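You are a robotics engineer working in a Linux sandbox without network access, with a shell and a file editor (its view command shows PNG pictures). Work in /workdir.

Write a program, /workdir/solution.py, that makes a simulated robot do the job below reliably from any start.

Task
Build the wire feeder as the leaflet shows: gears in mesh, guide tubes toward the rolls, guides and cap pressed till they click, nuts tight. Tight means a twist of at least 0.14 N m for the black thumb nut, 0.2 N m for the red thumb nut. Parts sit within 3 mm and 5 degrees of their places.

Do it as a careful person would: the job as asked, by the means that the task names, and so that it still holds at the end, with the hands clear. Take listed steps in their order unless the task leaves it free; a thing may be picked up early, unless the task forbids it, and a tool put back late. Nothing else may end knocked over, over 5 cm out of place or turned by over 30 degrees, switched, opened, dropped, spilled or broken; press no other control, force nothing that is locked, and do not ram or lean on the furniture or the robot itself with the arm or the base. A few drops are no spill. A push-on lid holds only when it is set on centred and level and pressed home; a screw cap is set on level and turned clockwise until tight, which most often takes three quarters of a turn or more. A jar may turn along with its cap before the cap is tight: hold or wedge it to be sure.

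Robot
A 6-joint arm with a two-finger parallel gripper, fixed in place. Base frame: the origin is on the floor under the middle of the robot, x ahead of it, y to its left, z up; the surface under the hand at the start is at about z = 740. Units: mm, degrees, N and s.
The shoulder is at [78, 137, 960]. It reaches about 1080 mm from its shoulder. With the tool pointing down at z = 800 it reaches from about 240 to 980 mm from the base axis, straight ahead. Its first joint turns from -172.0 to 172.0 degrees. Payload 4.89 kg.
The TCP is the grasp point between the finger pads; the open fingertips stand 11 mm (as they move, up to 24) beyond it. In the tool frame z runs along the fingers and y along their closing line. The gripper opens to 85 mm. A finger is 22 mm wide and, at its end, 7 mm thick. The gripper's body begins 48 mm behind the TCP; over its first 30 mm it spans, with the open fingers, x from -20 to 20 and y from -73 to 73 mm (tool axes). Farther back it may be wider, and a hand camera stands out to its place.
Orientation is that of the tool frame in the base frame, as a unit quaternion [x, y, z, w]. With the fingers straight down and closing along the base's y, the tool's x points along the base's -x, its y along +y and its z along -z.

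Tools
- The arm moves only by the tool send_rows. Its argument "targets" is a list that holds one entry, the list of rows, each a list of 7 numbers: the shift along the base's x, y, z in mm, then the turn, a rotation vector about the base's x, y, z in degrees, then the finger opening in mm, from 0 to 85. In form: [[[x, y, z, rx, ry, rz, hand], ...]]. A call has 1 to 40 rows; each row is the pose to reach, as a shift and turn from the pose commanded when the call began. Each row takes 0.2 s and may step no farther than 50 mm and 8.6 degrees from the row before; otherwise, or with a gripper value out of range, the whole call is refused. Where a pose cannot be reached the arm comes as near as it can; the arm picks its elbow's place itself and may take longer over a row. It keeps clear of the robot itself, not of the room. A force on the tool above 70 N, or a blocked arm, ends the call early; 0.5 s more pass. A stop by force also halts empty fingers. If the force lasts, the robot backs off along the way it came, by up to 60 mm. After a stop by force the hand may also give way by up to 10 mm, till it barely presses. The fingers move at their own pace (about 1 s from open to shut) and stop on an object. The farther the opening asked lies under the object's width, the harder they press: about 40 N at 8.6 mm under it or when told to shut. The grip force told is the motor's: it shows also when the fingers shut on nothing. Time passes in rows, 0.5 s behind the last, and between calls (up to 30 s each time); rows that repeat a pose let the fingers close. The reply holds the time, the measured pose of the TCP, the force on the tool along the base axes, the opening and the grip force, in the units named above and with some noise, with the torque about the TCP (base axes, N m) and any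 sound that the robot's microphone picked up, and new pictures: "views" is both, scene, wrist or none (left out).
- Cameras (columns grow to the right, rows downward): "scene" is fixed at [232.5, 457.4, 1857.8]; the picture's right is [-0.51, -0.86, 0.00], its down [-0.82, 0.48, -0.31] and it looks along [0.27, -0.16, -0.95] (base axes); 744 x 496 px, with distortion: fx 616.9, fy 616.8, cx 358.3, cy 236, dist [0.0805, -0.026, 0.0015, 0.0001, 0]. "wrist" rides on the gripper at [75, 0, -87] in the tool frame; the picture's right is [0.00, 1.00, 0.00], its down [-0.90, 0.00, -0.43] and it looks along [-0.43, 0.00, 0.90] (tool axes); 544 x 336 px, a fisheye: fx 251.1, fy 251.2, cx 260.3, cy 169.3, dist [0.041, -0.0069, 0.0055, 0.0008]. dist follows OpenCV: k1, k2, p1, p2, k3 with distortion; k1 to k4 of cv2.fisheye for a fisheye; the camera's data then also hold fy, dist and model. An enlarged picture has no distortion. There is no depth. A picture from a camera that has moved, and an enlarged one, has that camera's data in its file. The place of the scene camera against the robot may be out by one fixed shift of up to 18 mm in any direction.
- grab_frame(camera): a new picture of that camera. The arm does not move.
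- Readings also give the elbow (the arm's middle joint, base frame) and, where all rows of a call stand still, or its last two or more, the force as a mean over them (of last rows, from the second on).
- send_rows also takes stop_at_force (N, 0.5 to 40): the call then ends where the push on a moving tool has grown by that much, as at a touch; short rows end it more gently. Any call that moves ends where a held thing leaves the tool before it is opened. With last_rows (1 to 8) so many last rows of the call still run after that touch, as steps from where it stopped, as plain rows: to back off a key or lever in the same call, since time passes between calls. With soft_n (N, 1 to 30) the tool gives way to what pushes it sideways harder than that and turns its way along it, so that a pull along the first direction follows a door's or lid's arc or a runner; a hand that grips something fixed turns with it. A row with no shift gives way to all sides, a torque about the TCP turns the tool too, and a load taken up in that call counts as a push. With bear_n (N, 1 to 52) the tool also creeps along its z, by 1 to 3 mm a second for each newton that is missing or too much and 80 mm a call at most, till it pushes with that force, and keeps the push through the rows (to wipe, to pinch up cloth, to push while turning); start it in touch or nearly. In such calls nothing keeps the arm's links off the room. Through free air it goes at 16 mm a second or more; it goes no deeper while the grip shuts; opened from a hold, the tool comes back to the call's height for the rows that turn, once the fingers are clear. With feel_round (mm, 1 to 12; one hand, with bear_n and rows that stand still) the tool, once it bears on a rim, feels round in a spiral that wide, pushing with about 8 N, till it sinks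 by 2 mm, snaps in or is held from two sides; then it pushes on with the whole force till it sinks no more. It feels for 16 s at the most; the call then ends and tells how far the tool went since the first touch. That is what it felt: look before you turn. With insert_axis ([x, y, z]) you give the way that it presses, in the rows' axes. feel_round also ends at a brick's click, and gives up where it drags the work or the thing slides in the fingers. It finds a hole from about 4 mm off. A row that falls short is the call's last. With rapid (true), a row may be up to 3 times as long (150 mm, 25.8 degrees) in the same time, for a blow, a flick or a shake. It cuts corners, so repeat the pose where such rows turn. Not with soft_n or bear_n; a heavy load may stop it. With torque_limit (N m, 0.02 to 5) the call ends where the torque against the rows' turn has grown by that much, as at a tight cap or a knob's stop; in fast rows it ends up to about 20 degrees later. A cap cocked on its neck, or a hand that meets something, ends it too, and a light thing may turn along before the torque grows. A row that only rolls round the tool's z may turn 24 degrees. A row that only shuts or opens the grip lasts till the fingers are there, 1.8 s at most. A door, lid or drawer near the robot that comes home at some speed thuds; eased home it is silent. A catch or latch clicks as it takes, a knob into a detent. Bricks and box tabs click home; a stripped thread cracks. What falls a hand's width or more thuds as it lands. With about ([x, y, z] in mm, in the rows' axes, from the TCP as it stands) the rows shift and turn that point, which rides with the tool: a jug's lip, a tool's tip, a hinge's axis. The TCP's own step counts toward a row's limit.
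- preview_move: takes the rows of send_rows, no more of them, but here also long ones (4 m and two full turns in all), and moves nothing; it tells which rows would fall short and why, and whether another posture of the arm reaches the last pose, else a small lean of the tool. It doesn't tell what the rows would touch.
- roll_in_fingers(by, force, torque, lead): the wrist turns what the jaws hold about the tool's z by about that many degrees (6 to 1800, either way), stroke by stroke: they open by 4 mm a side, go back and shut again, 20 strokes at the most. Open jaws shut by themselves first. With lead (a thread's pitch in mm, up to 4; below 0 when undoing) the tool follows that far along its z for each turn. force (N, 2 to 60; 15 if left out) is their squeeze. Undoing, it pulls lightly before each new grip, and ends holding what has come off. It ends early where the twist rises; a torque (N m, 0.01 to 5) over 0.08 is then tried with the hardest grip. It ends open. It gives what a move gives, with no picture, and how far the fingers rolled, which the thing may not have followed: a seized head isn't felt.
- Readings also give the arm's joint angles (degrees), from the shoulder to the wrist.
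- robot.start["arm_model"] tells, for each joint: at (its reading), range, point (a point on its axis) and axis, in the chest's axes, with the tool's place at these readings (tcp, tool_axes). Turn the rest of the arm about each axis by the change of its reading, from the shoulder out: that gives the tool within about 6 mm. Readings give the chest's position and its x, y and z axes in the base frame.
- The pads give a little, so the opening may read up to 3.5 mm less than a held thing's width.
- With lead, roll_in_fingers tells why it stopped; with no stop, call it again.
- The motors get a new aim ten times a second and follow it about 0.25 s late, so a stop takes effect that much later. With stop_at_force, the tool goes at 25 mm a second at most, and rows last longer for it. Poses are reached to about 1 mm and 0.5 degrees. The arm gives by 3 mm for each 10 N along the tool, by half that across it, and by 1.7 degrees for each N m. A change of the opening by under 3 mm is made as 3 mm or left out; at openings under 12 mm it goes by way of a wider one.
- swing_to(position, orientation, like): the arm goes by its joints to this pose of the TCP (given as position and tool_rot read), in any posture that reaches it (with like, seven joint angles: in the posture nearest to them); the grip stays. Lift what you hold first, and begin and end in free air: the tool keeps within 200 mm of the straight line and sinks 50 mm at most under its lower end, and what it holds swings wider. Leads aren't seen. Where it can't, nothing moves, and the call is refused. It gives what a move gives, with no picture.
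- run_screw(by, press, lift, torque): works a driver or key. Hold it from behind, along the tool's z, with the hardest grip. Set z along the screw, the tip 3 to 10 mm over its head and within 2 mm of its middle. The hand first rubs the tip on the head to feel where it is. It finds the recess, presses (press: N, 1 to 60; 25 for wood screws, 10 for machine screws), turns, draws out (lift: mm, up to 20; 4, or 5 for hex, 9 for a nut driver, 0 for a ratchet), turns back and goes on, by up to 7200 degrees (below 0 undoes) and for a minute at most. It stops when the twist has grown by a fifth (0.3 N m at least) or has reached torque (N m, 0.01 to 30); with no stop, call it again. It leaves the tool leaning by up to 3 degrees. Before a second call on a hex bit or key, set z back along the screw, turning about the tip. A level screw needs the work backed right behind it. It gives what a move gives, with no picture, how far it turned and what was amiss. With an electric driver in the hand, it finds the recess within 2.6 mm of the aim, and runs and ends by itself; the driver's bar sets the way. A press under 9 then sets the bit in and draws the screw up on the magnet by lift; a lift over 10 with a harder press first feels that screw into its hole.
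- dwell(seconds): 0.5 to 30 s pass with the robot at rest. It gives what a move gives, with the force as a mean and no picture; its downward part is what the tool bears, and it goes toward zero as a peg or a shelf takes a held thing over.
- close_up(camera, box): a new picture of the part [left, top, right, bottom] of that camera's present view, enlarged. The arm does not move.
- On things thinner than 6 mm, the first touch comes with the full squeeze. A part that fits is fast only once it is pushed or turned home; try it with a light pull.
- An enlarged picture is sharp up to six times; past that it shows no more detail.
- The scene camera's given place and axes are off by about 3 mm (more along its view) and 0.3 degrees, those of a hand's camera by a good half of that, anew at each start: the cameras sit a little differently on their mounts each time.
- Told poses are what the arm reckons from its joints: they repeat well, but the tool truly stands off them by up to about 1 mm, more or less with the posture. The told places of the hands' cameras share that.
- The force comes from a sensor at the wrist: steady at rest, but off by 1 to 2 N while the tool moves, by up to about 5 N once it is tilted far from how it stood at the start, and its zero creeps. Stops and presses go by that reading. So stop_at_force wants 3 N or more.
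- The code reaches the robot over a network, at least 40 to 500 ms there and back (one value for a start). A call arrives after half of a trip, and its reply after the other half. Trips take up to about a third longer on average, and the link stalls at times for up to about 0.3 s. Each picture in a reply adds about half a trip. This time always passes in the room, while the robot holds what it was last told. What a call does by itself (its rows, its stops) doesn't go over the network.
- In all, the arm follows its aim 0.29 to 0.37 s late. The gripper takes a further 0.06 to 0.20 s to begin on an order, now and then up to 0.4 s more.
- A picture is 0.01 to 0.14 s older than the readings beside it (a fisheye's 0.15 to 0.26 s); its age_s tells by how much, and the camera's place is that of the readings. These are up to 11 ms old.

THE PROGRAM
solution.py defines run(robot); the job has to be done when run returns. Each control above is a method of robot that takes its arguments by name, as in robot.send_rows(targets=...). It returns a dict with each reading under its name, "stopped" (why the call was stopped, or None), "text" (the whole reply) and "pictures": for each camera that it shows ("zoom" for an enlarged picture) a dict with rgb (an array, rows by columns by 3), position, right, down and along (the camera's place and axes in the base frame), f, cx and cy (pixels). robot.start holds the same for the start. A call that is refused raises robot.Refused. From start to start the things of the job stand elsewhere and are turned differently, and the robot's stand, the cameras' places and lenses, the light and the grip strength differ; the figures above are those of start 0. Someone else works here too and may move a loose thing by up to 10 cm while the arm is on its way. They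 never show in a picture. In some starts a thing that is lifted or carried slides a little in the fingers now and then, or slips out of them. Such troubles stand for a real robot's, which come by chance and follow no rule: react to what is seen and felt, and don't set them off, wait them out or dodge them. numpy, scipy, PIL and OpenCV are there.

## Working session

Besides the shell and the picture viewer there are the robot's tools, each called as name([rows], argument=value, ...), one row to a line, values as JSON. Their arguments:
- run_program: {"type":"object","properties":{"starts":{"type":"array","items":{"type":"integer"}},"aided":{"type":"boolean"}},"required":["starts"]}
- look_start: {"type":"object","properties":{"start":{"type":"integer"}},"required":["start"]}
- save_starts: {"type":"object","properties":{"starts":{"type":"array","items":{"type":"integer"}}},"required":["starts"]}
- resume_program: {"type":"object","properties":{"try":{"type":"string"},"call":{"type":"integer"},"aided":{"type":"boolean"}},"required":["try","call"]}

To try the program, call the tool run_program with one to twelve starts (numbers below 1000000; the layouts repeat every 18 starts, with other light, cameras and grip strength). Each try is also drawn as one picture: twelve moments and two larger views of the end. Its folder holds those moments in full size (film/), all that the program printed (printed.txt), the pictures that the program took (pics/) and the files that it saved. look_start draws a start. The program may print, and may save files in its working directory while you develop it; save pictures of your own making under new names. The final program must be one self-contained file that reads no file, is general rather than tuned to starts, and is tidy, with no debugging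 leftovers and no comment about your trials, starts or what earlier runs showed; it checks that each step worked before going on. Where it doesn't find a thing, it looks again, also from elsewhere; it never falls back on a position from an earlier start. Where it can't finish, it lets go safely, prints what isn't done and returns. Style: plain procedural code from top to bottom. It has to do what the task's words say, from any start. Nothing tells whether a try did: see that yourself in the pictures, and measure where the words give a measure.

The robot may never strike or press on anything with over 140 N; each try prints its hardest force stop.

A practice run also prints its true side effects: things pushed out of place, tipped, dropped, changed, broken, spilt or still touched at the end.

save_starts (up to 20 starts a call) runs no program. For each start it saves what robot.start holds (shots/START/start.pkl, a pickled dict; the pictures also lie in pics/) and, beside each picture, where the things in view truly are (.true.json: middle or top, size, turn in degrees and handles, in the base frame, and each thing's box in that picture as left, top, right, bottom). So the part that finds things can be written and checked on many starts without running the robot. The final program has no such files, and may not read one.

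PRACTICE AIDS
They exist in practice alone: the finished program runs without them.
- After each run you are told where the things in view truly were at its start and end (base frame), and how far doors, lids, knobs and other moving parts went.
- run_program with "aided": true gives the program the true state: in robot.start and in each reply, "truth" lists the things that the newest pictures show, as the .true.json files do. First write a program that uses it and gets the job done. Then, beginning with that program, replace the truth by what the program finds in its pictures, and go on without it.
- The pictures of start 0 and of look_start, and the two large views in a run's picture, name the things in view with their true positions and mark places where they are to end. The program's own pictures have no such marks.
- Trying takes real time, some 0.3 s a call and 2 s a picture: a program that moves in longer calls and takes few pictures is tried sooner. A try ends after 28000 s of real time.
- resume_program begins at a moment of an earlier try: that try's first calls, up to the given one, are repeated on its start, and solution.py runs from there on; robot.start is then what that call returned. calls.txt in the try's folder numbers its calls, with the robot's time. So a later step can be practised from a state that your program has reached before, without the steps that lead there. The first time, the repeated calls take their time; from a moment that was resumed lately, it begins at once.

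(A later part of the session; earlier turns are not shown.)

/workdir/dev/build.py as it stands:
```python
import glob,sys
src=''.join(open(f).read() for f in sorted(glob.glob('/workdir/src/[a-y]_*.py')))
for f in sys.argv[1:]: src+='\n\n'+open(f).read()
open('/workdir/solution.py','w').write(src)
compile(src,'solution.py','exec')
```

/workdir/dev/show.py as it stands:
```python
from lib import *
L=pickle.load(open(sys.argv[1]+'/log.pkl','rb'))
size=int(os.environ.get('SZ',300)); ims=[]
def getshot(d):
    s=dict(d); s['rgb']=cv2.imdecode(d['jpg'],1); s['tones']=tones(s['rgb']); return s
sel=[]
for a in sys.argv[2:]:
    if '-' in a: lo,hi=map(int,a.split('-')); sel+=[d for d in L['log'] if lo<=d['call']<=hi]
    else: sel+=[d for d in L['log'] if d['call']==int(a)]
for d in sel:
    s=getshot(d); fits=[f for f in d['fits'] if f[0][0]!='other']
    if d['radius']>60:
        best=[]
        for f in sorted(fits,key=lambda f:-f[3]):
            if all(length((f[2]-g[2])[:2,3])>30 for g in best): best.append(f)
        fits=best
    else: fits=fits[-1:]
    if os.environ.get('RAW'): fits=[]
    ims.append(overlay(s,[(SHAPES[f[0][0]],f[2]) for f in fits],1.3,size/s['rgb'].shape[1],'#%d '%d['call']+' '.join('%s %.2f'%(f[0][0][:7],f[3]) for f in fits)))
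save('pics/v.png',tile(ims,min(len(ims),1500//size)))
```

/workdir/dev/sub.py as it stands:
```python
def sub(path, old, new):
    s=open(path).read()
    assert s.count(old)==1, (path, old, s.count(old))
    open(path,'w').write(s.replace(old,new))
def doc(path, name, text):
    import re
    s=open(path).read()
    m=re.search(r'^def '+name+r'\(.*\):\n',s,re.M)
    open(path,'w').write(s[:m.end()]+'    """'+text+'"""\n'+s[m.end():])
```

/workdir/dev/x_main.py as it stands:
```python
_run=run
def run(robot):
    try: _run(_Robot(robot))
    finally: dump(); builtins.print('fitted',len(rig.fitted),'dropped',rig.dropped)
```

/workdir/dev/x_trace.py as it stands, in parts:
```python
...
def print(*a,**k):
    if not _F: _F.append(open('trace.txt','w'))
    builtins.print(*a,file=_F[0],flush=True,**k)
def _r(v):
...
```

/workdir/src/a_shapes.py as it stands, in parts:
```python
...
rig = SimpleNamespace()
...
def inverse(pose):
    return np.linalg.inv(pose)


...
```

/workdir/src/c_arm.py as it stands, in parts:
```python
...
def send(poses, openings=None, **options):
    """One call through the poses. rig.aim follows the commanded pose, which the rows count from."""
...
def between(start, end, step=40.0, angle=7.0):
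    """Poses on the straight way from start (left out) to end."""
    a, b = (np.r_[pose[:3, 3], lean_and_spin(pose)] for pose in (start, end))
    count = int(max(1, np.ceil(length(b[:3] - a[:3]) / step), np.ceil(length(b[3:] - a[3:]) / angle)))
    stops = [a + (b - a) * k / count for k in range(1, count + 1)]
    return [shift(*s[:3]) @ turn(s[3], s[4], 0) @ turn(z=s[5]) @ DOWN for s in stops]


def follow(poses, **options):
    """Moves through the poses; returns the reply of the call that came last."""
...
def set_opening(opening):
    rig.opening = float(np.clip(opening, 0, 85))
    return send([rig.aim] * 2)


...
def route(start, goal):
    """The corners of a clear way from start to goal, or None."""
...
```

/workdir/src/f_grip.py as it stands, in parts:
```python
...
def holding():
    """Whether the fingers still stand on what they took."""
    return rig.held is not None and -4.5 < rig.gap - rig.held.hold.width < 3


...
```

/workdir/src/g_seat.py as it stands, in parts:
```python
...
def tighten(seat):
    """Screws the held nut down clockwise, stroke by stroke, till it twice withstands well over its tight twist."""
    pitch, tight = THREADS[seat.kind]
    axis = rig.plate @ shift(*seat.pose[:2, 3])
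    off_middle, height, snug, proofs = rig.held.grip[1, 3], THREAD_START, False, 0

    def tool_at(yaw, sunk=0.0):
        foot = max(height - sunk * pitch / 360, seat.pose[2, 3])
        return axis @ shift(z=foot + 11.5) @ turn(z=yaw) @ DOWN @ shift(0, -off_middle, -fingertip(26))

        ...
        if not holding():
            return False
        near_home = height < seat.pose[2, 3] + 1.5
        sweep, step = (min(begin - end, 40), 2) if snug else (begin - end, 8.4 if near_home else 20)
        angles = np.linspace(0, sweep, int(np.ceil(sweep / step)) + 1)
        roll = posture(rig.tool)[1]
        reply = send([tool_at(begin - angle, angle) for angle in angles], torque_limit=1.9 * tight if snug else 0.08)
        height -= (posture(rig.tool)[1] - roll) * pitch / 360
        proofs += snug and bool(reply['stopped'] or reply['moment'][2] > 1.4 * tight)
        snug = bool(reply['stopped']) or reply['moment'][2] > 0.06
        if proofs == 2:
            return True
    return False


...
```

resume_program(try="036_start87", call=493, aided=true)

```text
start 87: the program ran to its end; ended at 1387 s after 156 calls; force stops 0; side effects: none; picture: runs/041_start87/film.png
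truly, at the start (base frame, mm): black pinion middle [410.0, 467.0, 750.0], turned -67.0 degrees; cream gear middle [697.0, 421.0, 750.0], turned -169.0 degrees; steel feed roll middle [747.0, 136.0, 746.0], turned -160.0 degrees; green pressure arm middle [682.0, -149.0, 753.0], turned 114.0 degrees; cream gear middle [621.0, 533.0, 750.0], turned 48.0 degrees; steel feed roll middle [492.0, 285.0, 746.0], turned 24.0 degrees; green pressure arm middle [700.0, -45.0, 753.0], turned 69.0 degrees; black thumb nut middle [579.0, 18.0, 748.0], turned -131.0 degrees; red thumb nut middle [481.0, 61.0, 748.0], turned -168.0 degrees; black thumb nut middle [647.0, 33.0, 748.0], turned 150.0 degrees; red thumb nut middle [480.0, -179.0, 748.0], turned 176.0 degrees; white inlet guide middle [760.0, 352.0, 749.0], turned 66.0 degrees; blue centre guide middle [591.0, 606.0, 749.0], turned 165.0 degrees; brass outlet guide middle [792.0, 419.0, 749.0], turned 91.0 degrees; yellow shaft cap middle [540.0, 361.0, 747.0], turned 148.0 degrees; wire feeder body middle [625.0, 192.0, 783.0], turned -90.0 degrees
truly, at the end (base frame, mm): black pinion middle [580.0, 215.0, 810.0], turned -90.0 degrees; cream gear middle [593.0, 245.0, 810.0], turned -136.0 degrees; steel feed roll middle [593.0, 246.0, 814.0], turned 134.0 degrees; green pressure arm middle [649.0, 185.0, 811.0], turned -90.0 degrees; cream gear middle [593.0, 185.0, 810.0], turned 28.0 degrees; steel feed roll middle [592.0, 186.0, 814.0], turned -62.0 degrees; green pressure arm middle [650.0, 245.0, 811.0], turned -90.0 degrees; black thumb nut middle [593.0, 185.0, 829.0], turned -19.0 degrees; red thumb nut middle [658.0, 245.0, 828.0], turned 44.0 degrees; black thumb nut middle [593.0, 245.0, 829.0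], turned 65.0 degrees; red thumb nut middle [658.0, 185.0, 828.0], turned 75.0 degrees; white inlet guide middle [612.0, 282.0, 812.0], turned -92.0 degrees; blue centre guide middle [612.0, 215.0, 812.0], turned 90.0 degrees; brass outlet guide middle [612.0, 148.0, 812.0], turned -90.0 degrees; yellow shaft cap middle [580.0, 215.0, 827.0], turned 132.0 degrees; wire feeder body middle [624.0, 192.0, 783.0], turned -90.0 degrees
black nut 45.0 bias 0.0 0.00/65 -0.24/69 -0.18/79 -0.04/92 0.09/85 0.14/81 0.15/78 0.21/75 0.21/73 0.24/71 0.24/69 0.24/67 0.24/65 0.50/65 0.40/65 0.42/65 0.39/65
black nut 44.0 bias 0.0 0.00/-19 -0.25/-15 -0.16/-4 -0.03/9 0.10/1 0.14/-3 0.16/-6 0.18/-8 0.23/-11 0.23/-12 0.23/-15 0.24/-17 0.25/-19 0.44/-20 0.39/-20 0.37/-20 0.35/-19
red nut 45.2 bias -0.01 0.00/49 -0.23/53 -0.14/63 -0.09/76 0.14/69 0.15/65 0.20/62 0.26/59 0.27/57 0.23/55 0.35/54 0.36/52 0.36/50 0.44/48 0.45/46 0.40/45 0.54/44
red nut 44.6 bias -0.02 0.00/76 -0.15/80 -0.15/90 -0.04/103 0.12/95 0.16/92 0.15/89 0.21/86 0.20/84 0.23/82 0.29/80 0.31/79 0.19/77 0.26/76 0.32/76 0.30/75 0.28/75
```

```bash
cd /workdir && python3 - <<'EOF'
import sys; sys.path.insert(0,'dev')
from sub import *
sub('src/g_seat.py','''        proofs += snug and bool(reply['stopped'] or reply['moment'][2] > 1.4 * tight)
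        snug = bool(reply['stopped']) or reply['moment'][2] > 0.06
        if proofs == 2:
''','''        twist = np.inf if reply['stopped'] else reply['moment'][2]
        if snug and twist > 1.1 * tight:
            proofs += 2 if twist > 1.4 * tight else 1
        snug = twist > 0.06
        if proofs >= 4:
''')
sub('src/g_seat.py','till it twice withstands well over its tight twist.','till it has time and again withstood over its tight twist.')
EOF
grep -n "time and again" src/g_seat.py | awk '{print length}'; grep "torque_limit': 0.38" runs/036_start75/trace.txt | sed 's/.*M \[//' | cut -c1-22 | tr '\n' ';'; echo; cat dev/x_drop.py dev/x_opt.py
```

```text
126
0.01, 0.01, 0.24] gap ;0.04, 0.09, 0.28] gap ;0.11, 0.1, 0.27] gap 2;0.13, -0.07, 0.25] gap;0.01, -0.04, 0.29] gap;0.12, -0.09, 0.24] gap;0.09, 0.06, 0.24] gap ;0.06, 0.01, 0.29] gap ;0.1, 0.02, 0.27] gap 2;0.02, -0.08, 0.28] gap;
_inst=install
_rng=np.random.default_rng(SEED); _done=set()
def install(seat,goal):
    n=len(rig.fitted)
    if n in _done or n not in DROPS: return _inst(seat,goal)
    _done.add(n); held=rig.held
    at=[_rng.uniform(-85,85),_rng.uniform(-62,62)]
    g=goal.copy(); g[:3,3]=at[0],at[1],_rng.uniform(55,75)
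    if not travel(rig.plate@g@inverse(held.grip)): return _inst(seat,goal)
    print('FAKE DROP',seat.kind,_r(g)); set_opening(held.hold.width+20); send([rig.aim]*3); set_opening(0)
    return False
def run(robot):
    if 'BLOB' in globals(): restore(robot,BLOB,CALL)
    else:
        wake(_Robot(robot)); find_feeder(); find_leaflet(); calibrate(); rig.steps=leaflet_steps(); survey()
    try:
        rig.steps=leaflet_steps()[len(rig.fitted):]
        for _ in range(COUNT):
            if not (rig.steps and assemble(rig.steps[0])): break
            rig.steps.pop(0)
        keep()
    finally: dump(); builtins.print(len(rig.fitted))
SEED=None; DROPS=set(range(15)); COUNT=15
```

```bash
cd /workdir && python3 - <<'EOF'
import sys; sys.path.insert(0,'dev')
from sub import *
sub('src/g_seat.py','till it has time and again withstood over its tight twist.','till it keeps withstanding more than its tight twist.')
EOF
cat > dev/x_drop2.py <<'EOF'
_trav=travel
_rng=np.random.default_rng()
def travel(goal):
    if not holding() or _rng.random()>0.3 or not rig.steps: return _trav(goal)
    way=route(rig.aim,goal)
    if way is None: return False
    poses=[p for a,b in zip([rig.aim]+way,way) for p in between(a,b)]+[goal]*2
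    k=int(_rng.integers(1,len(poses)-1)); w=rig.held.hold.width
    if k>1: follow(poses[:k-1])
    rest=(poses[k-1:]+[goal]*3)[:4]
    send(rest,[min(w+12,85)]*len(rest)); set_opening(0)
    print('FAKE DROP',rig.held.kind,_r(inverse(rig.plate)@rig.tool))
    return False
EOF
python3 dev/build.py dev/x_trace.py dev/x_drop2.py dev/x_main.py
```

```text
(no output)
```

run_program(starts=[91,93,94,96,99,102,104,106])

```text
start 91: the program ran to its end; ended at 2509 s after 900 calls; force stops 0; side effects: none; picture: runs/042_start91/film.png
truly, at the start (base frame, mm): black pinion middle [643.0, 808.0, 750.0], turned 61.0 degrees; cream gear middle [777.0, 628.0, 750.0], turned 138.0 degrees; steel feed roll middle [494.0, 298.0, 746.0], turned 168.0 degrees; green pressure arm middle [735.0, 94.0, 753.0], turned 8.0 degrees; cream gear middle [627.0, 533.0, 750.0], turned -78.0 degrees; steel feed roll middle [411.0, 115.0, 746.0], turned -103.0 degrees; green pressure arm middle [691.0, -86.0, 753.0], turned 152.0 degrees; black thumb nut middle [770.0, -3.0, 748.0], turned 175.0 degrees; red thumb nut middle [680.0, 79.0, 748.0], turned 18.0 degrees; black thumb nut middle [468.0, -9.0, 748.0], turned 33.0 degrees; red thumb nut middle [496.0, 110.0, 748.0], turned -51.0 degrees; white inlet guide middle [467.0, 675.0, 749.0], turned -5.0 degrees; blue centre guide middle [540.0, 538.0, 749.0], turned -76.0 degrees; brass outlet guide middle [511.0, 741.0, 749.0], turned -27.0 degrees; yellow shaft cap middle [750.0, 368.0, 747.0], turned -15.0 degrees; wire feeder body middle [625.0, 292.0, 783.0], turned -90.0 degrees
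truly, at the end (base frame, mm): black pinion middle [581.0, 315.0, 810.0], turned 88.0 degrees; cream gear middle [593.0, 285.0, 810.0], turned 118.0 degrees; steel feed roll middle [593.0, 345.0, 814.0], turned 134.0 degrees; green pressure arm middle [651.0, 345.0, 811.0], turned -89.0 degrees; cream gear middle [593.0, 345.0, 810.0], turned -46.0 degrees; steel feed roll middle [593.0, 284.0, 814.0], turned -62.0 degrees; green pressure arm middle [650.0, 285.0, 811.0], turned -90.0 degrees; black thumb nut middle [593.0, 345.0, 829.0], turned 102.0 degrees; red thumb nut middle [658.0, 345.0, 828.0], turned -44.0 degrees; black thumb nut middle [593.0, 285.0, 829.0], turned 24.0 degrees; red thumb nut middle [658.0, 285.0, 828.0], turned 172.0 degrees; white inlet guide middle [612.0, 382.0, 812.0], turned -91.0 degrees; blue centre guide middle [612.0, 315.0, 812.0], turned 90.0 degrees; brass outlet guide middle [612.0, 248.0, 812.0], turned -90.0 degrees; yellow shaft cap middle [581.0, 315.0, 827.0], turned -15.0 degrees; wire feeder body middle [625.0, 292.0, 783.0], turned -90.0 degrees
fitted 15 dropped {'centre guide', 'red nut', 'roll', 'arm', 'inlet guide', 'pinion', 'outlet guide'}

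start 93: the program ran to its end; ended at 2148 s after 755 calls; force stops 0; side effects: none; picture: runs/042_start93/film.png
truly, at the start (base frame, mm): black pinion middle [917.0, 149.0, 750.0], turned 148.0 degrees; cream gear middle [768.0, 10.0, 750.0], turned 37.0 degrees; steel feed roll middle [802.0, -654.0, 746.0], turned 13.0 degrees; green pressure arm middle [738.0, -399.0, 753.0], turned 31.0 degrees; cream gear middle [800.0, 130.0, 750.0], turned -81.0 degrees; steel feed roll middle [887.0, -383.0, 746.0], turned -10.0 degrees; green pressure arm middle [527.0, -315.0, 753.0], turned -173.0 degrees; black thumb nut middle [602.0, -326.0, 748.0], turned -24.0 degrees; red thumb nut middle [685.0, -512.0, 748.0], turned -69.0 degrees; black thumb nut middle [557.0, -610.0, 748.0], turned -23.0 degrees; red thumb nut middle [627.0, -428.0, 748.0], turned 157.0 degrees; white inlet guide middle [803.0, 212.0, 749.0], turned -173.0 degrees; blue centre guide middle [620.0, 224.0, 749.0], turned 171.0 degrees; brass outlet guide middle [691.0, 133.0, 749.0], turned 164.0 degrees; yellow shaft cap middle [778.0, 341.0, 747.0], turned -8.0 degrees
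truly, at the end (base frame, mm): black pinion middle [680.0, -185.0, 810.0], turned 90.0 degrees; cream gear middle [693.0, -155.0, 810.0], turned -11.0 degrees; steel feed roll middle [693.0, -215.0, 814.0], turned 45.0 degrees; green pressure arm middle [750.0, -155.0, 811.0], turned -89.0 degrees; cream gear middle [693.0, -215.0, 810.0], turned -135.0 degrees; steel feed roll middle [693.0, -155.0, 814.0], turned -11.0 degrees; green pressure arm middle [750.0, -215.0, 811.0], turned -89.0 degrees; black thumb nut middle [693.0, -215.0, 829.0], turned -92.0 degrees; red thumb nut middle [758.0, -215.0, 828.0], turned 157.0 degrees; black thumb nut middle [693.0, -155.0, 829.0], turned 56.0 degrees; red thumb nut middle [758.0, -155.0, 828.0], turned 27.0 degrees; white inlet guide middle [712.0, -118.0, 812.0], turned -92.0 degrees; blue centre guide middle [712.0, -185.0, 812.0], turned 90.0 degrees; brass outlet guide middle [712.0, -252.0, 812.0], turned -90.0 degrees; yellow shaft cap middle [680.0, -185.0, 827.0], turned -53.0 degrees; wire feeder body middle [724.0, -208.0, 783.0], turned -90.0 degrees
fitted 15 dropped {'centre guide', 'inlet guide', 'pinion', 'roll', 'arm'}

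start 94: the program ran to its end; ended at 1072 s after 376 calls; force stops 0; side effects: none; picture: runs/042_start94/film.png
truly, at the start (base frame, mm): black pinion middle [857.0, 245.0, 750.0], turned 176.0 degrees; cream gear middle [571.0, -84.0, 750.0], turned -52.0 degrees; steel feed roll middle [672.0, -393.0, 746.0], turned -56.0 degrees; green pressure arm middle [684.0, -496.0, 753.0], turned -140.0 degrees; cream gear middle [613.0, 340.0, 750.0], turned 33.0 degrees; steel feed roll middle [783.0, -302.0, 746.0], turned -149.0 degrees; green pressure arm middle [505.0, -186.0, 753.0], turned 169.0 degrees; black thumb nut middle [697.0, -313.0, 748.0], turned 71.0 degrees; red thumb nut middle [899.0, -288.0, 748.0], turned 143.0 degrees; black thumb nut middle [836.0, -364.0, 748.0], turned -131.0 degrees; red thumb nut middle [768.0, -464.0, 748.0], turned 178.0 degrees; white inlet guide middle [789.0, 130.0, 749.0], turned 165.0 degrees; blue centre guide middle [542.0, 103.0, 749.0], turned 101.0 degrees; brass outlet guide middle [738.0, 194.0, 749.0], turned 87.0 degrees; yellow shaft cap middle [577.0, -10.0, 747.0], turned 6.0 degrees
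truly, at the end (base frame, mm): black pinion middle [680.0, -85.0, 810.0], turned 90.0 degrees; cream gear middle [693.0, -55.0, 810.0], turned -46.0 degrees; steel feed roll middle [672.0, -393.0, 746.0], turned -56.0 degrees; green pressure arm middle [684.0, -496.0, 753.0], turned -140.0 degrees; cream gear middle [693.0, -115.0, 810.0], turned -44.0 degrees; steel feed roll middle [783.0, -302.0, 746.0], turned -149.0 degrees; green pressure arm middle [505.0, -186.0, 753.0], turned 169.0 degrees; black thumb nut middle [697.0, -313.0, 748.0], turned 71.0 degrees; red thumb nut middle [899.0, -288.0, 748.0], turned 143.0 degrees; black thumb nut middle [836.0, -364.0, 748.0], turned -131.0 degrees; red thumb nut middle [768.0, -464.0, 748.0], turned 178.0 degrees; white inlet guide middle [803.0, 102.0, 757.0], turned -77.0 degrees; blue centre guide middle [542.0, 103.0, 749.0], turned 101.0 degrees; brass outlet guide middle [738.0, 194.0, 749.0], turned 87.0 degrees; yellow shaft cap middle [681.0, -85.0, 827.0], turned -9.0 degrees; wire feeder body middle [725.0, -108.0, 783.0], turned -90.0 degrees
fitted 4 dropped {'inlet guide', 'gear'}

start 96: the program ran to its end; ended at 1511 s after 614 calls; force stops 0; side effects: none; picture: runs/042_start96/film.png
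truly, at the start (base frame, mm): black pinion middle [776.0, 529.0, 750.0], turned -48.0 degrees; cream gear middle [749.0, 605.0, 750.0], turned -28.0 degrees; steel feed roll middle [907.0, 213.0, 746.0], turned 41.0 degrees; green pressure arm middle [513.0, 220.0, 753.0], turned 93.0 degrees; cream gear middle [563.0, 487.0, 750.0], turned 79.0 degrees; steel feed roll middle [830.0, 126.0, 746.0], turned 155.0 degrees; green pressure arm middle [723.0, 81.0, 753.0], turned 150.0 degrees; black thumb nut middle [658.0, 140.0, 748.0], turned 7.0 degrees; red thumb nut middle [667.0, -119.0, 748.0], turned -75.0 degrees; black thumb nut middle [954.0, -31.0, 748.0], turned -130.0 degrees; red thumb nut middle [708.0, -39.0, 748.0], turned -37.0 degrees; white inlet guide middle [648.0, 313.0, 749.0], turned -107.0 degrees; blue centre guide middle [692.0, 473.0, 749.0], turned -158.0 degrees; brass outlet guide middle [689.0, 708.0, 749.0], turned 117.0 degrees; yellow shaft cap middle [583.0, 381.0, 747.0], turned 48.0 degrees
truly, at the end (base frame, mm): black pinion middle [730.0, 315.0, 810.0], turned -90.0 degrees; cream gear middle [743.0, 345.0, 810.0], turned -46.0 degrees; steel feed roll middle [742.0, 345.0, 814.0], turned 134.0 degrees; green pressure arm middle [800.0, 285.0, 811.0], turned -88.0 degrees; cream gear middle [743.0, 285.0, 810.0], turned 46.0 degrees; steel feed roll middle [743.0, 284.0, 814.0], turned 136.0 degrees; green pressure arm middle [799.0, 345.0, 811.0], turned -89.0 degrees; black thumb nut middle [743.0, 345.0, 829.0], turned -79.0 degrees; red thumb nut middle [808.0, 285.0, 828.0], turned 160.0 degrees; black thumb nut middle [743.0, 285.0, 829.0], turned -109.0 degrees; red thumb nut middle [807.0, 345.0, 828.0],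 turned -158.0 degrees; white inlet guide middle [761.0, 382.0, 812.0], turned -90.0 degrees; blue centre guide middle [762.0, 315.0, 812.0], turned 90.0 degrees; brass outlet guide middle [762.0, 248.0, 812.0], turned -90.0 degrees; yellow shaft cap middle [730.0, 315.0, 827.0], turned 48.0 degrees; wire feeder body middle [774.0, 292.0, 783.0], turned -90.0 degrees
fitted 15 dropped {'black nut', 'arm', 'outlet guide', 'inlet guide', 'gear'}

start 99: the program ran to its end; ended at 825 s after 288 calls; force stops 0; side effects: none; picture: runs/042_start99/film.png
truly, at the start (base frame, mm): black pinion middle [853.0, 343.0, 750.0], turned 143.0 degrees; cream gear middle [643.0, 509.0, 750.0], turned -6.0 degrees; steel feed roll middle [507.0, 152.0, 746.0], turned -118.0 degrees; green pressure arm middle [864.0, -138.0, 753.0], turned -85.0 degrees; cream gear middle [577.0, 416.0, 750.0], turned 168.0 degrees; steel feed roll middle [853.0, 199.0, 746.0], turned -110.0 degrees; green pressure arm middle [913.0, 73.0, 753.0], turned -11.0 degrees; black thumb nut middle [639.0, -6.0, 748.0], turned 149.0 degrees; red thumb nut middle [636.0, 127.0, 748.0], turned -57.0 degrees; black thumb nut middle [689.0, -67.0, 748.0], turned 81.0 degrees; red thumb nut middle [733.0, -150.0, 748.0], turned 151.0 degrees; white inlet guide middle [675.0, 579.0, 749.0], turned -133.0 degrees; blue centre guide middle [771.0, 746.0, 749.0], turned -78.0 degrees; brass outlet guide middle [754.0, 638.0, 749.0], turned -138.0 degrees; yellow shaft cap middle [861.0, 575.0, 747.0], turned -137.0 degrees; wire feeder body middle [725.0, 292.0, 783.0], turned -90.0 degrees
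truly, at the end (base frame, mm): black pinion middle [680.0, 315.0, 810.0], turned 179.0 degrees; cream gear middle [693.0, 285.0, 810.0], turned 10.0 degrees; steel feed roll middle [507.0, 152.0, 746.0], turned -118.0 degrees; green pressure arm middle [864.0, -138.0, 753.0], turned -85.0 degrees; cream gear middle [693.0, 345.0, 810.0], turned 152.0 degrees; steel feed roll middle [853.0, 199.0, 746.0], turned -110.0 degrees; green pressure arm middle [913.0, 73.0, 753.0], turned -11.0 degrees; black thumb nut middle [639.0, -6.0, 748.0], turned 149.0 degrees; red thumb nut middle [636.0, 127.0, 748.0], turned -57.0 degrees; black thumb nut middle [689.0, -67.0, 748.0], turned 81.0 degrees; red thumb nut middle [733.0, -150.0, 748.0], turned 151.0 degrees; blue centre guide middle [771.0, 746.0, 749.0], turned -78.0 degrees; yellow shaft cap middle [681.0, 315.0, 827.0], turned -149.0 degrees; leaflet middle [1016.0, 360.0, 873.0], turned -94.0 degrees; wire feeder body middle [725.0, 292.0, 783.0], turned -90.0 degrees
fitted 4 dropped {'inlet guide', 'cap', 'pinion', 'gear'}

start 102: the program ran to its end; ended at 2164 s after 879 calls; force stops 0; side effects: none; picture: runs/042_start102/film.png
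truly, at the start (base frame, mm): black pinion middle [874.0, 524.0, 750.0], turned 161.0 degrees; cream gear middle [519.0, 171.0, 750.0], turned -44.0 degrees; steel feed roll middle [607.0, -144.0, 746.0], turned 41.0 degrees; green pressure arm middle [738.0, -69.0, 753.0], turned 72.0 degrees; cream gear middle [744.0, 347.0, 750.0], turned 131.0 degrees; steel feed roll middle [828.0, -49.0, 746.0], turned -113.0 degrees; green pressure arm middle [724.0, -158.0, 753.0], turned 61.0 degrees; black thumb nut middle [832.0, -181.0, 748.0], turned 138.0 degrees; red thumb nut middle [705.0, -228.0, 748.0], turned 122.0 degrees; black thumb nut middle [852.0, 71.0, 748.0], turned 57.0 degrees; red thumb nut middle [620.0, -228.0, 748.0], turned 1.0 degrees; white inlet guide middle [669.0, 354.0, 749.0], turned 145.0 degrees; blue centre guide middle [694.0, 479.0, 749.0], turned -143.0 degrees; brass outlet guide middle [839.0, 349.0, 749.0], turned -151.0 degrees; yellow shaft cap middle [750.0, 603.0, 747.0], turned -133.0 degrees
truly, at the end (base frame, mm): black pinion middle [681.0, 165.0, 810.0], turned 180.0 degrees; cream gear middle [693.0, 135.0, 810.0], turned -62.0 degrees; steel feed roll middle [693.0, 194.0, 814.0], turned 134.0 degrees; green pressure arm middle [750.0, 195.0, 811.0], turned -90.0 degrees; cream gear middle [693.0, 195.0, 810.0], turned 134.0 degrees; steel feed roll middle [693.0, 135.0, 814.0], turned -62.0 degrees; green pressure arm middle [750.0, 134.0, 811.0], turned -89.0 degrees; black thumb nut middle [693.0, 195.0, 829.0], turned 66.0 degrees; red thumb nut middle [758.0, 195.0, 828.0], turned 7.0 degrees; black thumb nut middle [693.0, 135.0, 829.0], turned -55.0 degrees; red thumb nut middle [758.0, 135.0, 828.0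], turned 1.0 degrees; white inlet guide middle [712.0, 232.0, 812.0], turned -91.0 degrees; blue centre guide middle [712.0, 165.0, 812.0], turned 91.0 degrees; brass outlet guide middle [712.0, 98.0, 812.0], turned -90.0 degrees; yellow shaft cap middle [680.0, 165.0, 827.0], turned -180.0 degrees; wire feeder body middle [724.0, 142.0, 783.0], turned -90.0 degrees
fitted 15 dropped {'arm', 'red nut', 'roll', 'cap', 'centre guide', 'inlet guide'}

start 104: the program ran to its end; ended at 2634 s after 906 calls; force stops 0; side effects: none; picture: runs/042_start104/film.png
truly, at the start (base frame, mm): black pinion middle [516.0, 570.0, 750.0], turned 160.0 degrees; cream gear middle [361.0, 432.0, 750.0], turned -31.0 degrees; steel feed roll middle [395.0, 46.0, 746.0], turned 5.0 degrees; green pressure arm middle [560.0, -70.0, 753.0], turned 170.0 degrees; cream gear middle [769.0, 623.0, 750.0], turned 89.0 degrees; steel feed roll middle [483.0, 214.0, 746.0], turned 157.0 degrees; green pressure arm middle [829.0, -45.0, 753.0], turned 75.0 degrees; black thumb nut middle [539.0, 73.0, 748.0], turned -65.0 degrees; red thumb nut middle [591.0, 40.0, 748.0], turned -127.0 degrees; black thumb nut middle [547.0, -233.0, 748.0], turned -93.0 degrees; red thumb nut middle [503.0, -159.0, 748.0], turned 44.0 degrees; white inlet guide middle [606.0, 453.0, 749.0], turned 32.0 degrees; blue centre guide middle [746.0, 355.0, 749.0], turned -177.0 degrees; brass outlet guide middle [658.0, 524.0, 749.0], turned 78.0 degrees; yellow shaft cap middle [455.0, 606.0, 747.0], turned -32.0 degrees
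truly, at the end (base frame, mm): black pinion middle [580.0, 265.0, 810.0], turned 180.0 degrees; cream gear middle [593.0, 295.0, 810.0], turned -46.0 degrees; steel feed roll middle [593.0, 235.0, 814.0], turned 46.0 degrees; green pressure arm middle [650.0, 295.0, 811.0], turned -91.0 degrees; cream gear middle [593.0, 235.0, 810.0], turned 46.0 degrees; steel feed roll middle [593.0, 295.0, 814.0], turned -136.0 degrees; green pressure arm middle [650.0, 234.0, 811.0], turned -88.0 degrees; black thumb nut middle [593.0, 235.0, 829.0], turned 93.0 degrees; red thumb nut middle [658.0, 295.0, 828.0], turned 109.0 degrees; black thumb nut middle [593.0, 295.0, 829.0], turned -135.0 degrees; red thumb nut middle [658.0, 235.0, 828.0], turned -71.0 degrees; white inlet guide middle [612.0, 332.0, 812.0], turned -91.0 degrees; blue centre guide middle [612.0, 265.0, 812.0], turned -90.0 degrees; brass outlet guide middle [612.0, 198.0, 812.0], turned -90.0 degrees; yellow shaft cap middle [580.0, 265.0, 827.0], turned -51.0 degrees; wire feeder body middle [624.0, 242.0, 783.0], turned -90.0 degrees
fitted 15 dropped {'cap', 'black nut', 'arm', 'outlet guide', 'roll', 'inlet guide', 'pinion'}

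start 106: the program ran to its end; ended at 2511 s after 809 calls; force stops 0; side effects: none; picture: runs/042_start106/film.png
truly, at the start (base frame, mm): black pinion middle [497.0, 417.0, 750.0], turned 15.0 degrees; cream gear middle [604.0, 704.0, 750.0], turned 61.0 degrees; steel feed roll middle [736.0, -279.0, 746.0], turned -81.0 degrees; green pressure arm middle [610.0, 8.0, 753.0], turned -132.0 degrees; cream gear middle [488.0, 177.0, 750.0], turned 88.0 degrees; steel feed roll middle [454.0, -224.0, 746.0], turned 72.0 degrees; green pressure arm middle [489.0, 79.0, 753.0], turned -114.0 degrees; black thumb nut middle [537.0, -103.0, 748.0], turned -159.0 degrees; red thumb nut middle [697.0, -214.0, 748.0], turned -158.0 degrees; black thumb nut middle [654.0, -97.0, 748.0], turned -25.0 degrees; red thumb nut middle [705.0, -128.0, 748.0], turned 93.0 degrees; white inlet guide middle [820.0, 455.0, 749.0], turned -60.0 degrees; blue centre guide middle [690.0, 501.0, 749.0], turned -38.0 degrees; brass outlet guide middle [614.0, 542.0, 749.0], turned -165.0 degrees; yellow shaft cap middle [439.0, 294.0, 747.0], turned -12.0 degrees
truly, at the end (base frame, mm): black pinion middle [581.0, 215.0, 810.0], turned 3.0 degrees; cream gear middle [594.0, 185.0, 810.0], turned 27.0 degrees; steel feed roll middle [593.0, 184.0, 814.0], turned -63.0 degrees; green pressure arm middle [650.0, 245.0, 811.0], turned -90.0 degrees; cream gear middle [593.0, 245.0, 810.0], turned 133.0 degrees; steel feed roll middle [593.0, 244.0, 814.0], turned 133.0 degrees; green pressure arm middle [650.0, 185.0, 811.0], turned -90.0 degrees; black thumb nut middle [593.0, 185.0, 829.0], turned -168.0 degrees; red thumb nut middle [658.0, 185.0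, 828.0], turned 83.0 degrees; black thumb nut middle [593.0, 245.0, 829.0], turned 136.0 degrees; red thumb nut middle [658.0, 245.0, 828.0], turned -52.0 degrees; white inlet guide middle [612.0, 282.0, 812.0], turned -90.0 degrees; blue centre guide middle [612.0, 215.0, 812.0], turned 90.0 degrees; brass outlet guide middle [612.0, 148.0, 812.0], turned -90.0 degrees; yellow shaft cap middle [581.0, 215.0, 827.0], turned -27.0 degrees; wire feeder body middle [625.0, 192.0, 783.0], turned -90.0 degrees
fitted 15 dropped {'roll', 'arm', 'gear', 'pinion', 'inlet guide', 'black nut'}
```

```bash
cd /workdir && grep -c "FAKE DROP" runs/042*/trace.txt; for s in 94 99; do echo == $s; n=$(grep -n "FAKE DROP" runs/042_start$s/trace.txt | tail -1 | cut -d: -f1); tail -n +$((n-2)) runs/042_start$s/trace.txt | cut -c1-190 | head -32; done; grep -h -E "leant|BAD|crack|blocked" runs/042*/trace.txt | cut -c1-200 | head
```

```text
runs/042_start102/trace.txt:11
runs/042_start104/trace.txt:14
runs/042_start106/trace.txt:12
runs/042_start91/trace.txt:15
runs/042_start93/trace.txt:11
runs/042_start94/trace.txt:10
runs/042_start96/trace.txt:7
runs/042_start99/trace.txt:6
== 94
#361 t1028  plan_moving  -> (<width=44 risk=9.00>,P(774.0 76.6 745.0|-90.7 -52.4 -90.7)) 
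#366 t1039  pick  -> True 
FAKE DROP inlet guide P(-179.9 59.6 -1.9|89.6 -155.9 -0.1)
#368 t1043  set_down  -> False 
The inlet guide slipped out of the fingers.
#373 t1057   look_round  -> None cpu14
   #374 send_rows {} [24.3 9.9 187.2] F [0.4, 0.6, 0.0] M [-0.09, 0.06, 0.0] gap 85.1 | mean force: [0.53, 0.39, 0.17] / heard: thud
#375 t1070   search_feeder  -> None 
#375 t1070  look_for_dropped  -> None cpu15
#375 t1070 assemble  -> False cpu400
Not fitted: inlet guide, centre guide, outlet guide, roll, roll, black nut, black nut, arm, arm, red nut, red nut
== 99
#223 t571  locate (inlet guide) -> <kind=inlet guide pose=P(650.2 526.9 740.1|0.0 0.0 161.4) share=0.95 close=True lead=0.15> 
#229 t585  pick  -> True 
FAKE DROP inlet guide P(-78.1 -11.7 69.1|126.5 -127.3 0.1)
#232 t592  install  -> False 
The inlet guide slipped out of the fingers.
#237 t604   look_round  -> None cpu6
#247 t625    any_pose  -> <kind=inlet guide pose=P(753.5 205.1 854.6|-124.4 121.4 22.0) share=0.34 close=True lead=0.15> cpu69
#247 t625   search_feeder  -> None cpu69
#247 t625  look_for_dropped  -> None cpu75
#259 t701   survey  -> None cpu34
#271 t757   survey  -> None cpu32
#273 t764   inspect (<kind=arm pose=P(871.7 -137.6 740.1|0.0 0.0 -84.8) share=0.65 close=False lead=0.15>) -> None 
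#285 t811   survey  -> None cpu30
#287 t818   inspect (<kind=roll pose=P(915.0 99.3 740.1|0.0 0.0 80.0) share=0.35 close=False lead=0.15>) -> None cpu5
#287 t818  locate (inlet guide) -> None cpu103
#287 t818 assemble  -> False cpu188
Not fitted: inlet guide, centre guide, outlet guide, roll, roll, black nut, black nut, arm, arm, red nut, red nut
```

```bash
cd /workdir && python3 dev/show.py runs/042_start99 238-247; grep -E "FAKE|pick|set_down|plan_mov|any_pose|locate" runs/042_start94/trace.txt | tail -42 | cut -c1-140 | sed 's/kind=//; s/close=.*//' | head -42
```

```text
#239 t655    any_pose  -> <inlet guide pose=P(831.8 117.1 744.6|-69.1 -68.5 -69.5) share=0.74 
#239 t655  locate (inlet guide) -> <inlet guide pose=P(831.8 117.1 744.6|-69.1 -68.5 -69.5) share=0.74 
#239 t655  plan_moving  -> (<width=18 risk=10.29>,P(804.9 115.7 739.2|-0.0 -0.0 -160.0)) 
#244 t695  pick  -> True 
FAKE DROP inlet guide P(-201.5 67.2 25.0|-128.5 75.4 33.1)
#247 t701  set_down  -> False 
#256 t738  locate (inlet guide) -> <inlet guide pose=P(866.2 160.5 745.0|42.4 -82.6 42.4) share=0.83 
#256 t738  plan_moving  -> (<width=44 risk=9.00>,P(821.8 129.8 745.0|31.3 -86.0 31.3)) 
#259 t749  pick  -> False 
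#259 t749  locate (inlet guide) -> <inlet guide pose=P(839.9 124.7 745.0|-94.6 -48.6 -94.6) share=0.83 
#259 t749  plan_moving  -> (<width=44 risk=9.00>,P(793.9 96.6 745.0|-90.7 -52.4 -90.7)) 
#264 t758  pick  -> True 
#270 t768  set_down  -> True 
#270 t768  locate (inlet guide) -> <inlet guide pose=P(793.9 96.6 745.0|-90.7 -52.4 -90.7) share=1.00 
#270 t768  plan_moving  -> (<width=18 risk=10.29>,P(804.9 115.7 739.2|-0.0 -0.0 -160.0)) 
#275 t779  pick  -> True 
FAKE DROP inlet guide P(-199.5 73.5 0.4|-154.0 67.4 -18.5)
#278 t784  set_down  -> False 
#294 t834    any_pose  -> <inlet guide pose=P(795.9 84.9 745.8|-69.6 -69.4 -69.8) share=0.84 
#294 t834  locate (inlet guide) -> <inlet guide pose=P(795.9 84.9 745.8|-69.6 -69.4 -69.8) share=0.84 
#294 t834  plan_moving  -> (<width=18 risk=10.29>,P(804.9 115.7 739.2|-0.0 -0.0 -160.0)) 
#299 t874  pick  -> True 
#305 t885  set_down  -> True 
#305 t885  locate (inlet guide) -> <inlet guide pose=P(804.9 115.7 739.2|-0.0 -0.0 -160.0) share=1.00 
#310 t897  pick  -> True 
FAKE DROP inlet guide P(-122.7 20.9 71.5|95.9 -152.1 -0.4)
#322 t935  locate (inlet guide) -> <inlet guide pose=P(796.2 95.5 745.0|-103.5 -38.7 -103.5) share=0.88 
#322 t935  plan_moving  -> (<width=44 risk=9.00>,P(793.9 96.6 745.0|-90.7 -52.4 -90.7)) 
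#327 t947  pick  -> True 
#333 t956  set_down  -> True 
#333 t956  locate (inlet guide) -> <inlet guide pose=P(793.9 96.6 745.0|-90.7 -52.4 -90.7) share=1.00 
#333 t956  plan_moving  -> (<width=18 risk=10.29>,P(804.9 115.7 739.2|-0.0 -0.0 -160.0)) 
#338 t968  pick  -> True 
#344 t979  set_down  -> True 
#344 t979  locate (inlet guide) -> <inlet guide pose=P(804.9 115.7 739.2|-0.0 -0.0 -160.0) share=1.00 
#349 t990  pick  -> True 
FAKE DROP inlet guide P(-114.1 15.7 71.5|101.8 -148.4 -0.5)
#361 t1028  locate (inlet guide) -> <inlet guide pose=P(774.2 74.8 745.0|-100.9 -41.7 -100.9) share=0.99 
#361 t1028  plan_moving  -> (<width=44 risk=9.00>,P(774.0 76.6 745.0|-90.7 -52.4 -90.7)) 
#366 t1039  pick  -> True 
FAKE DROP inlet guide P(-179.9 59.6 -1.9|89.6 -155.9 -0.1)
#368 t1043  set_down  -> False 
```

View /workdir/pics/v.png

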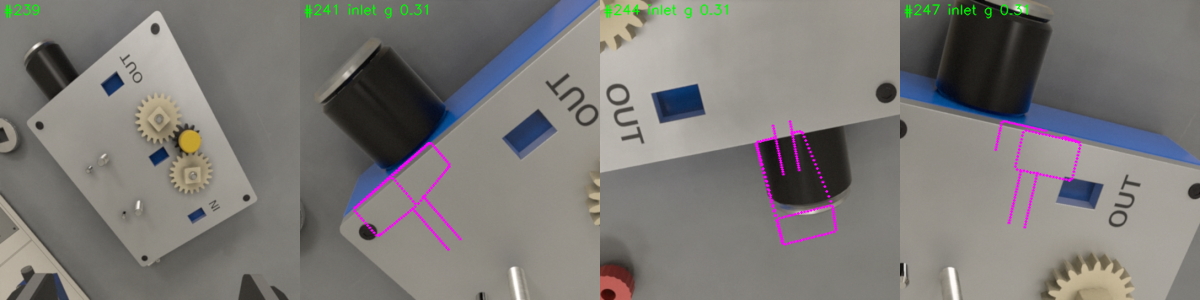

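```bash
cd /workdir && python3 dev/show.py runs/042_start99 233-237 248-259; ls runs/042_start99/film
```

```text
00_0s.png
01_29s.png
02_70s.png
03_103s.png
04_145s.png
05_209s.png
06_272s.png
07_350s.png
08_448s.png
09_526s.png
10_657s.png
11_825s.png
```

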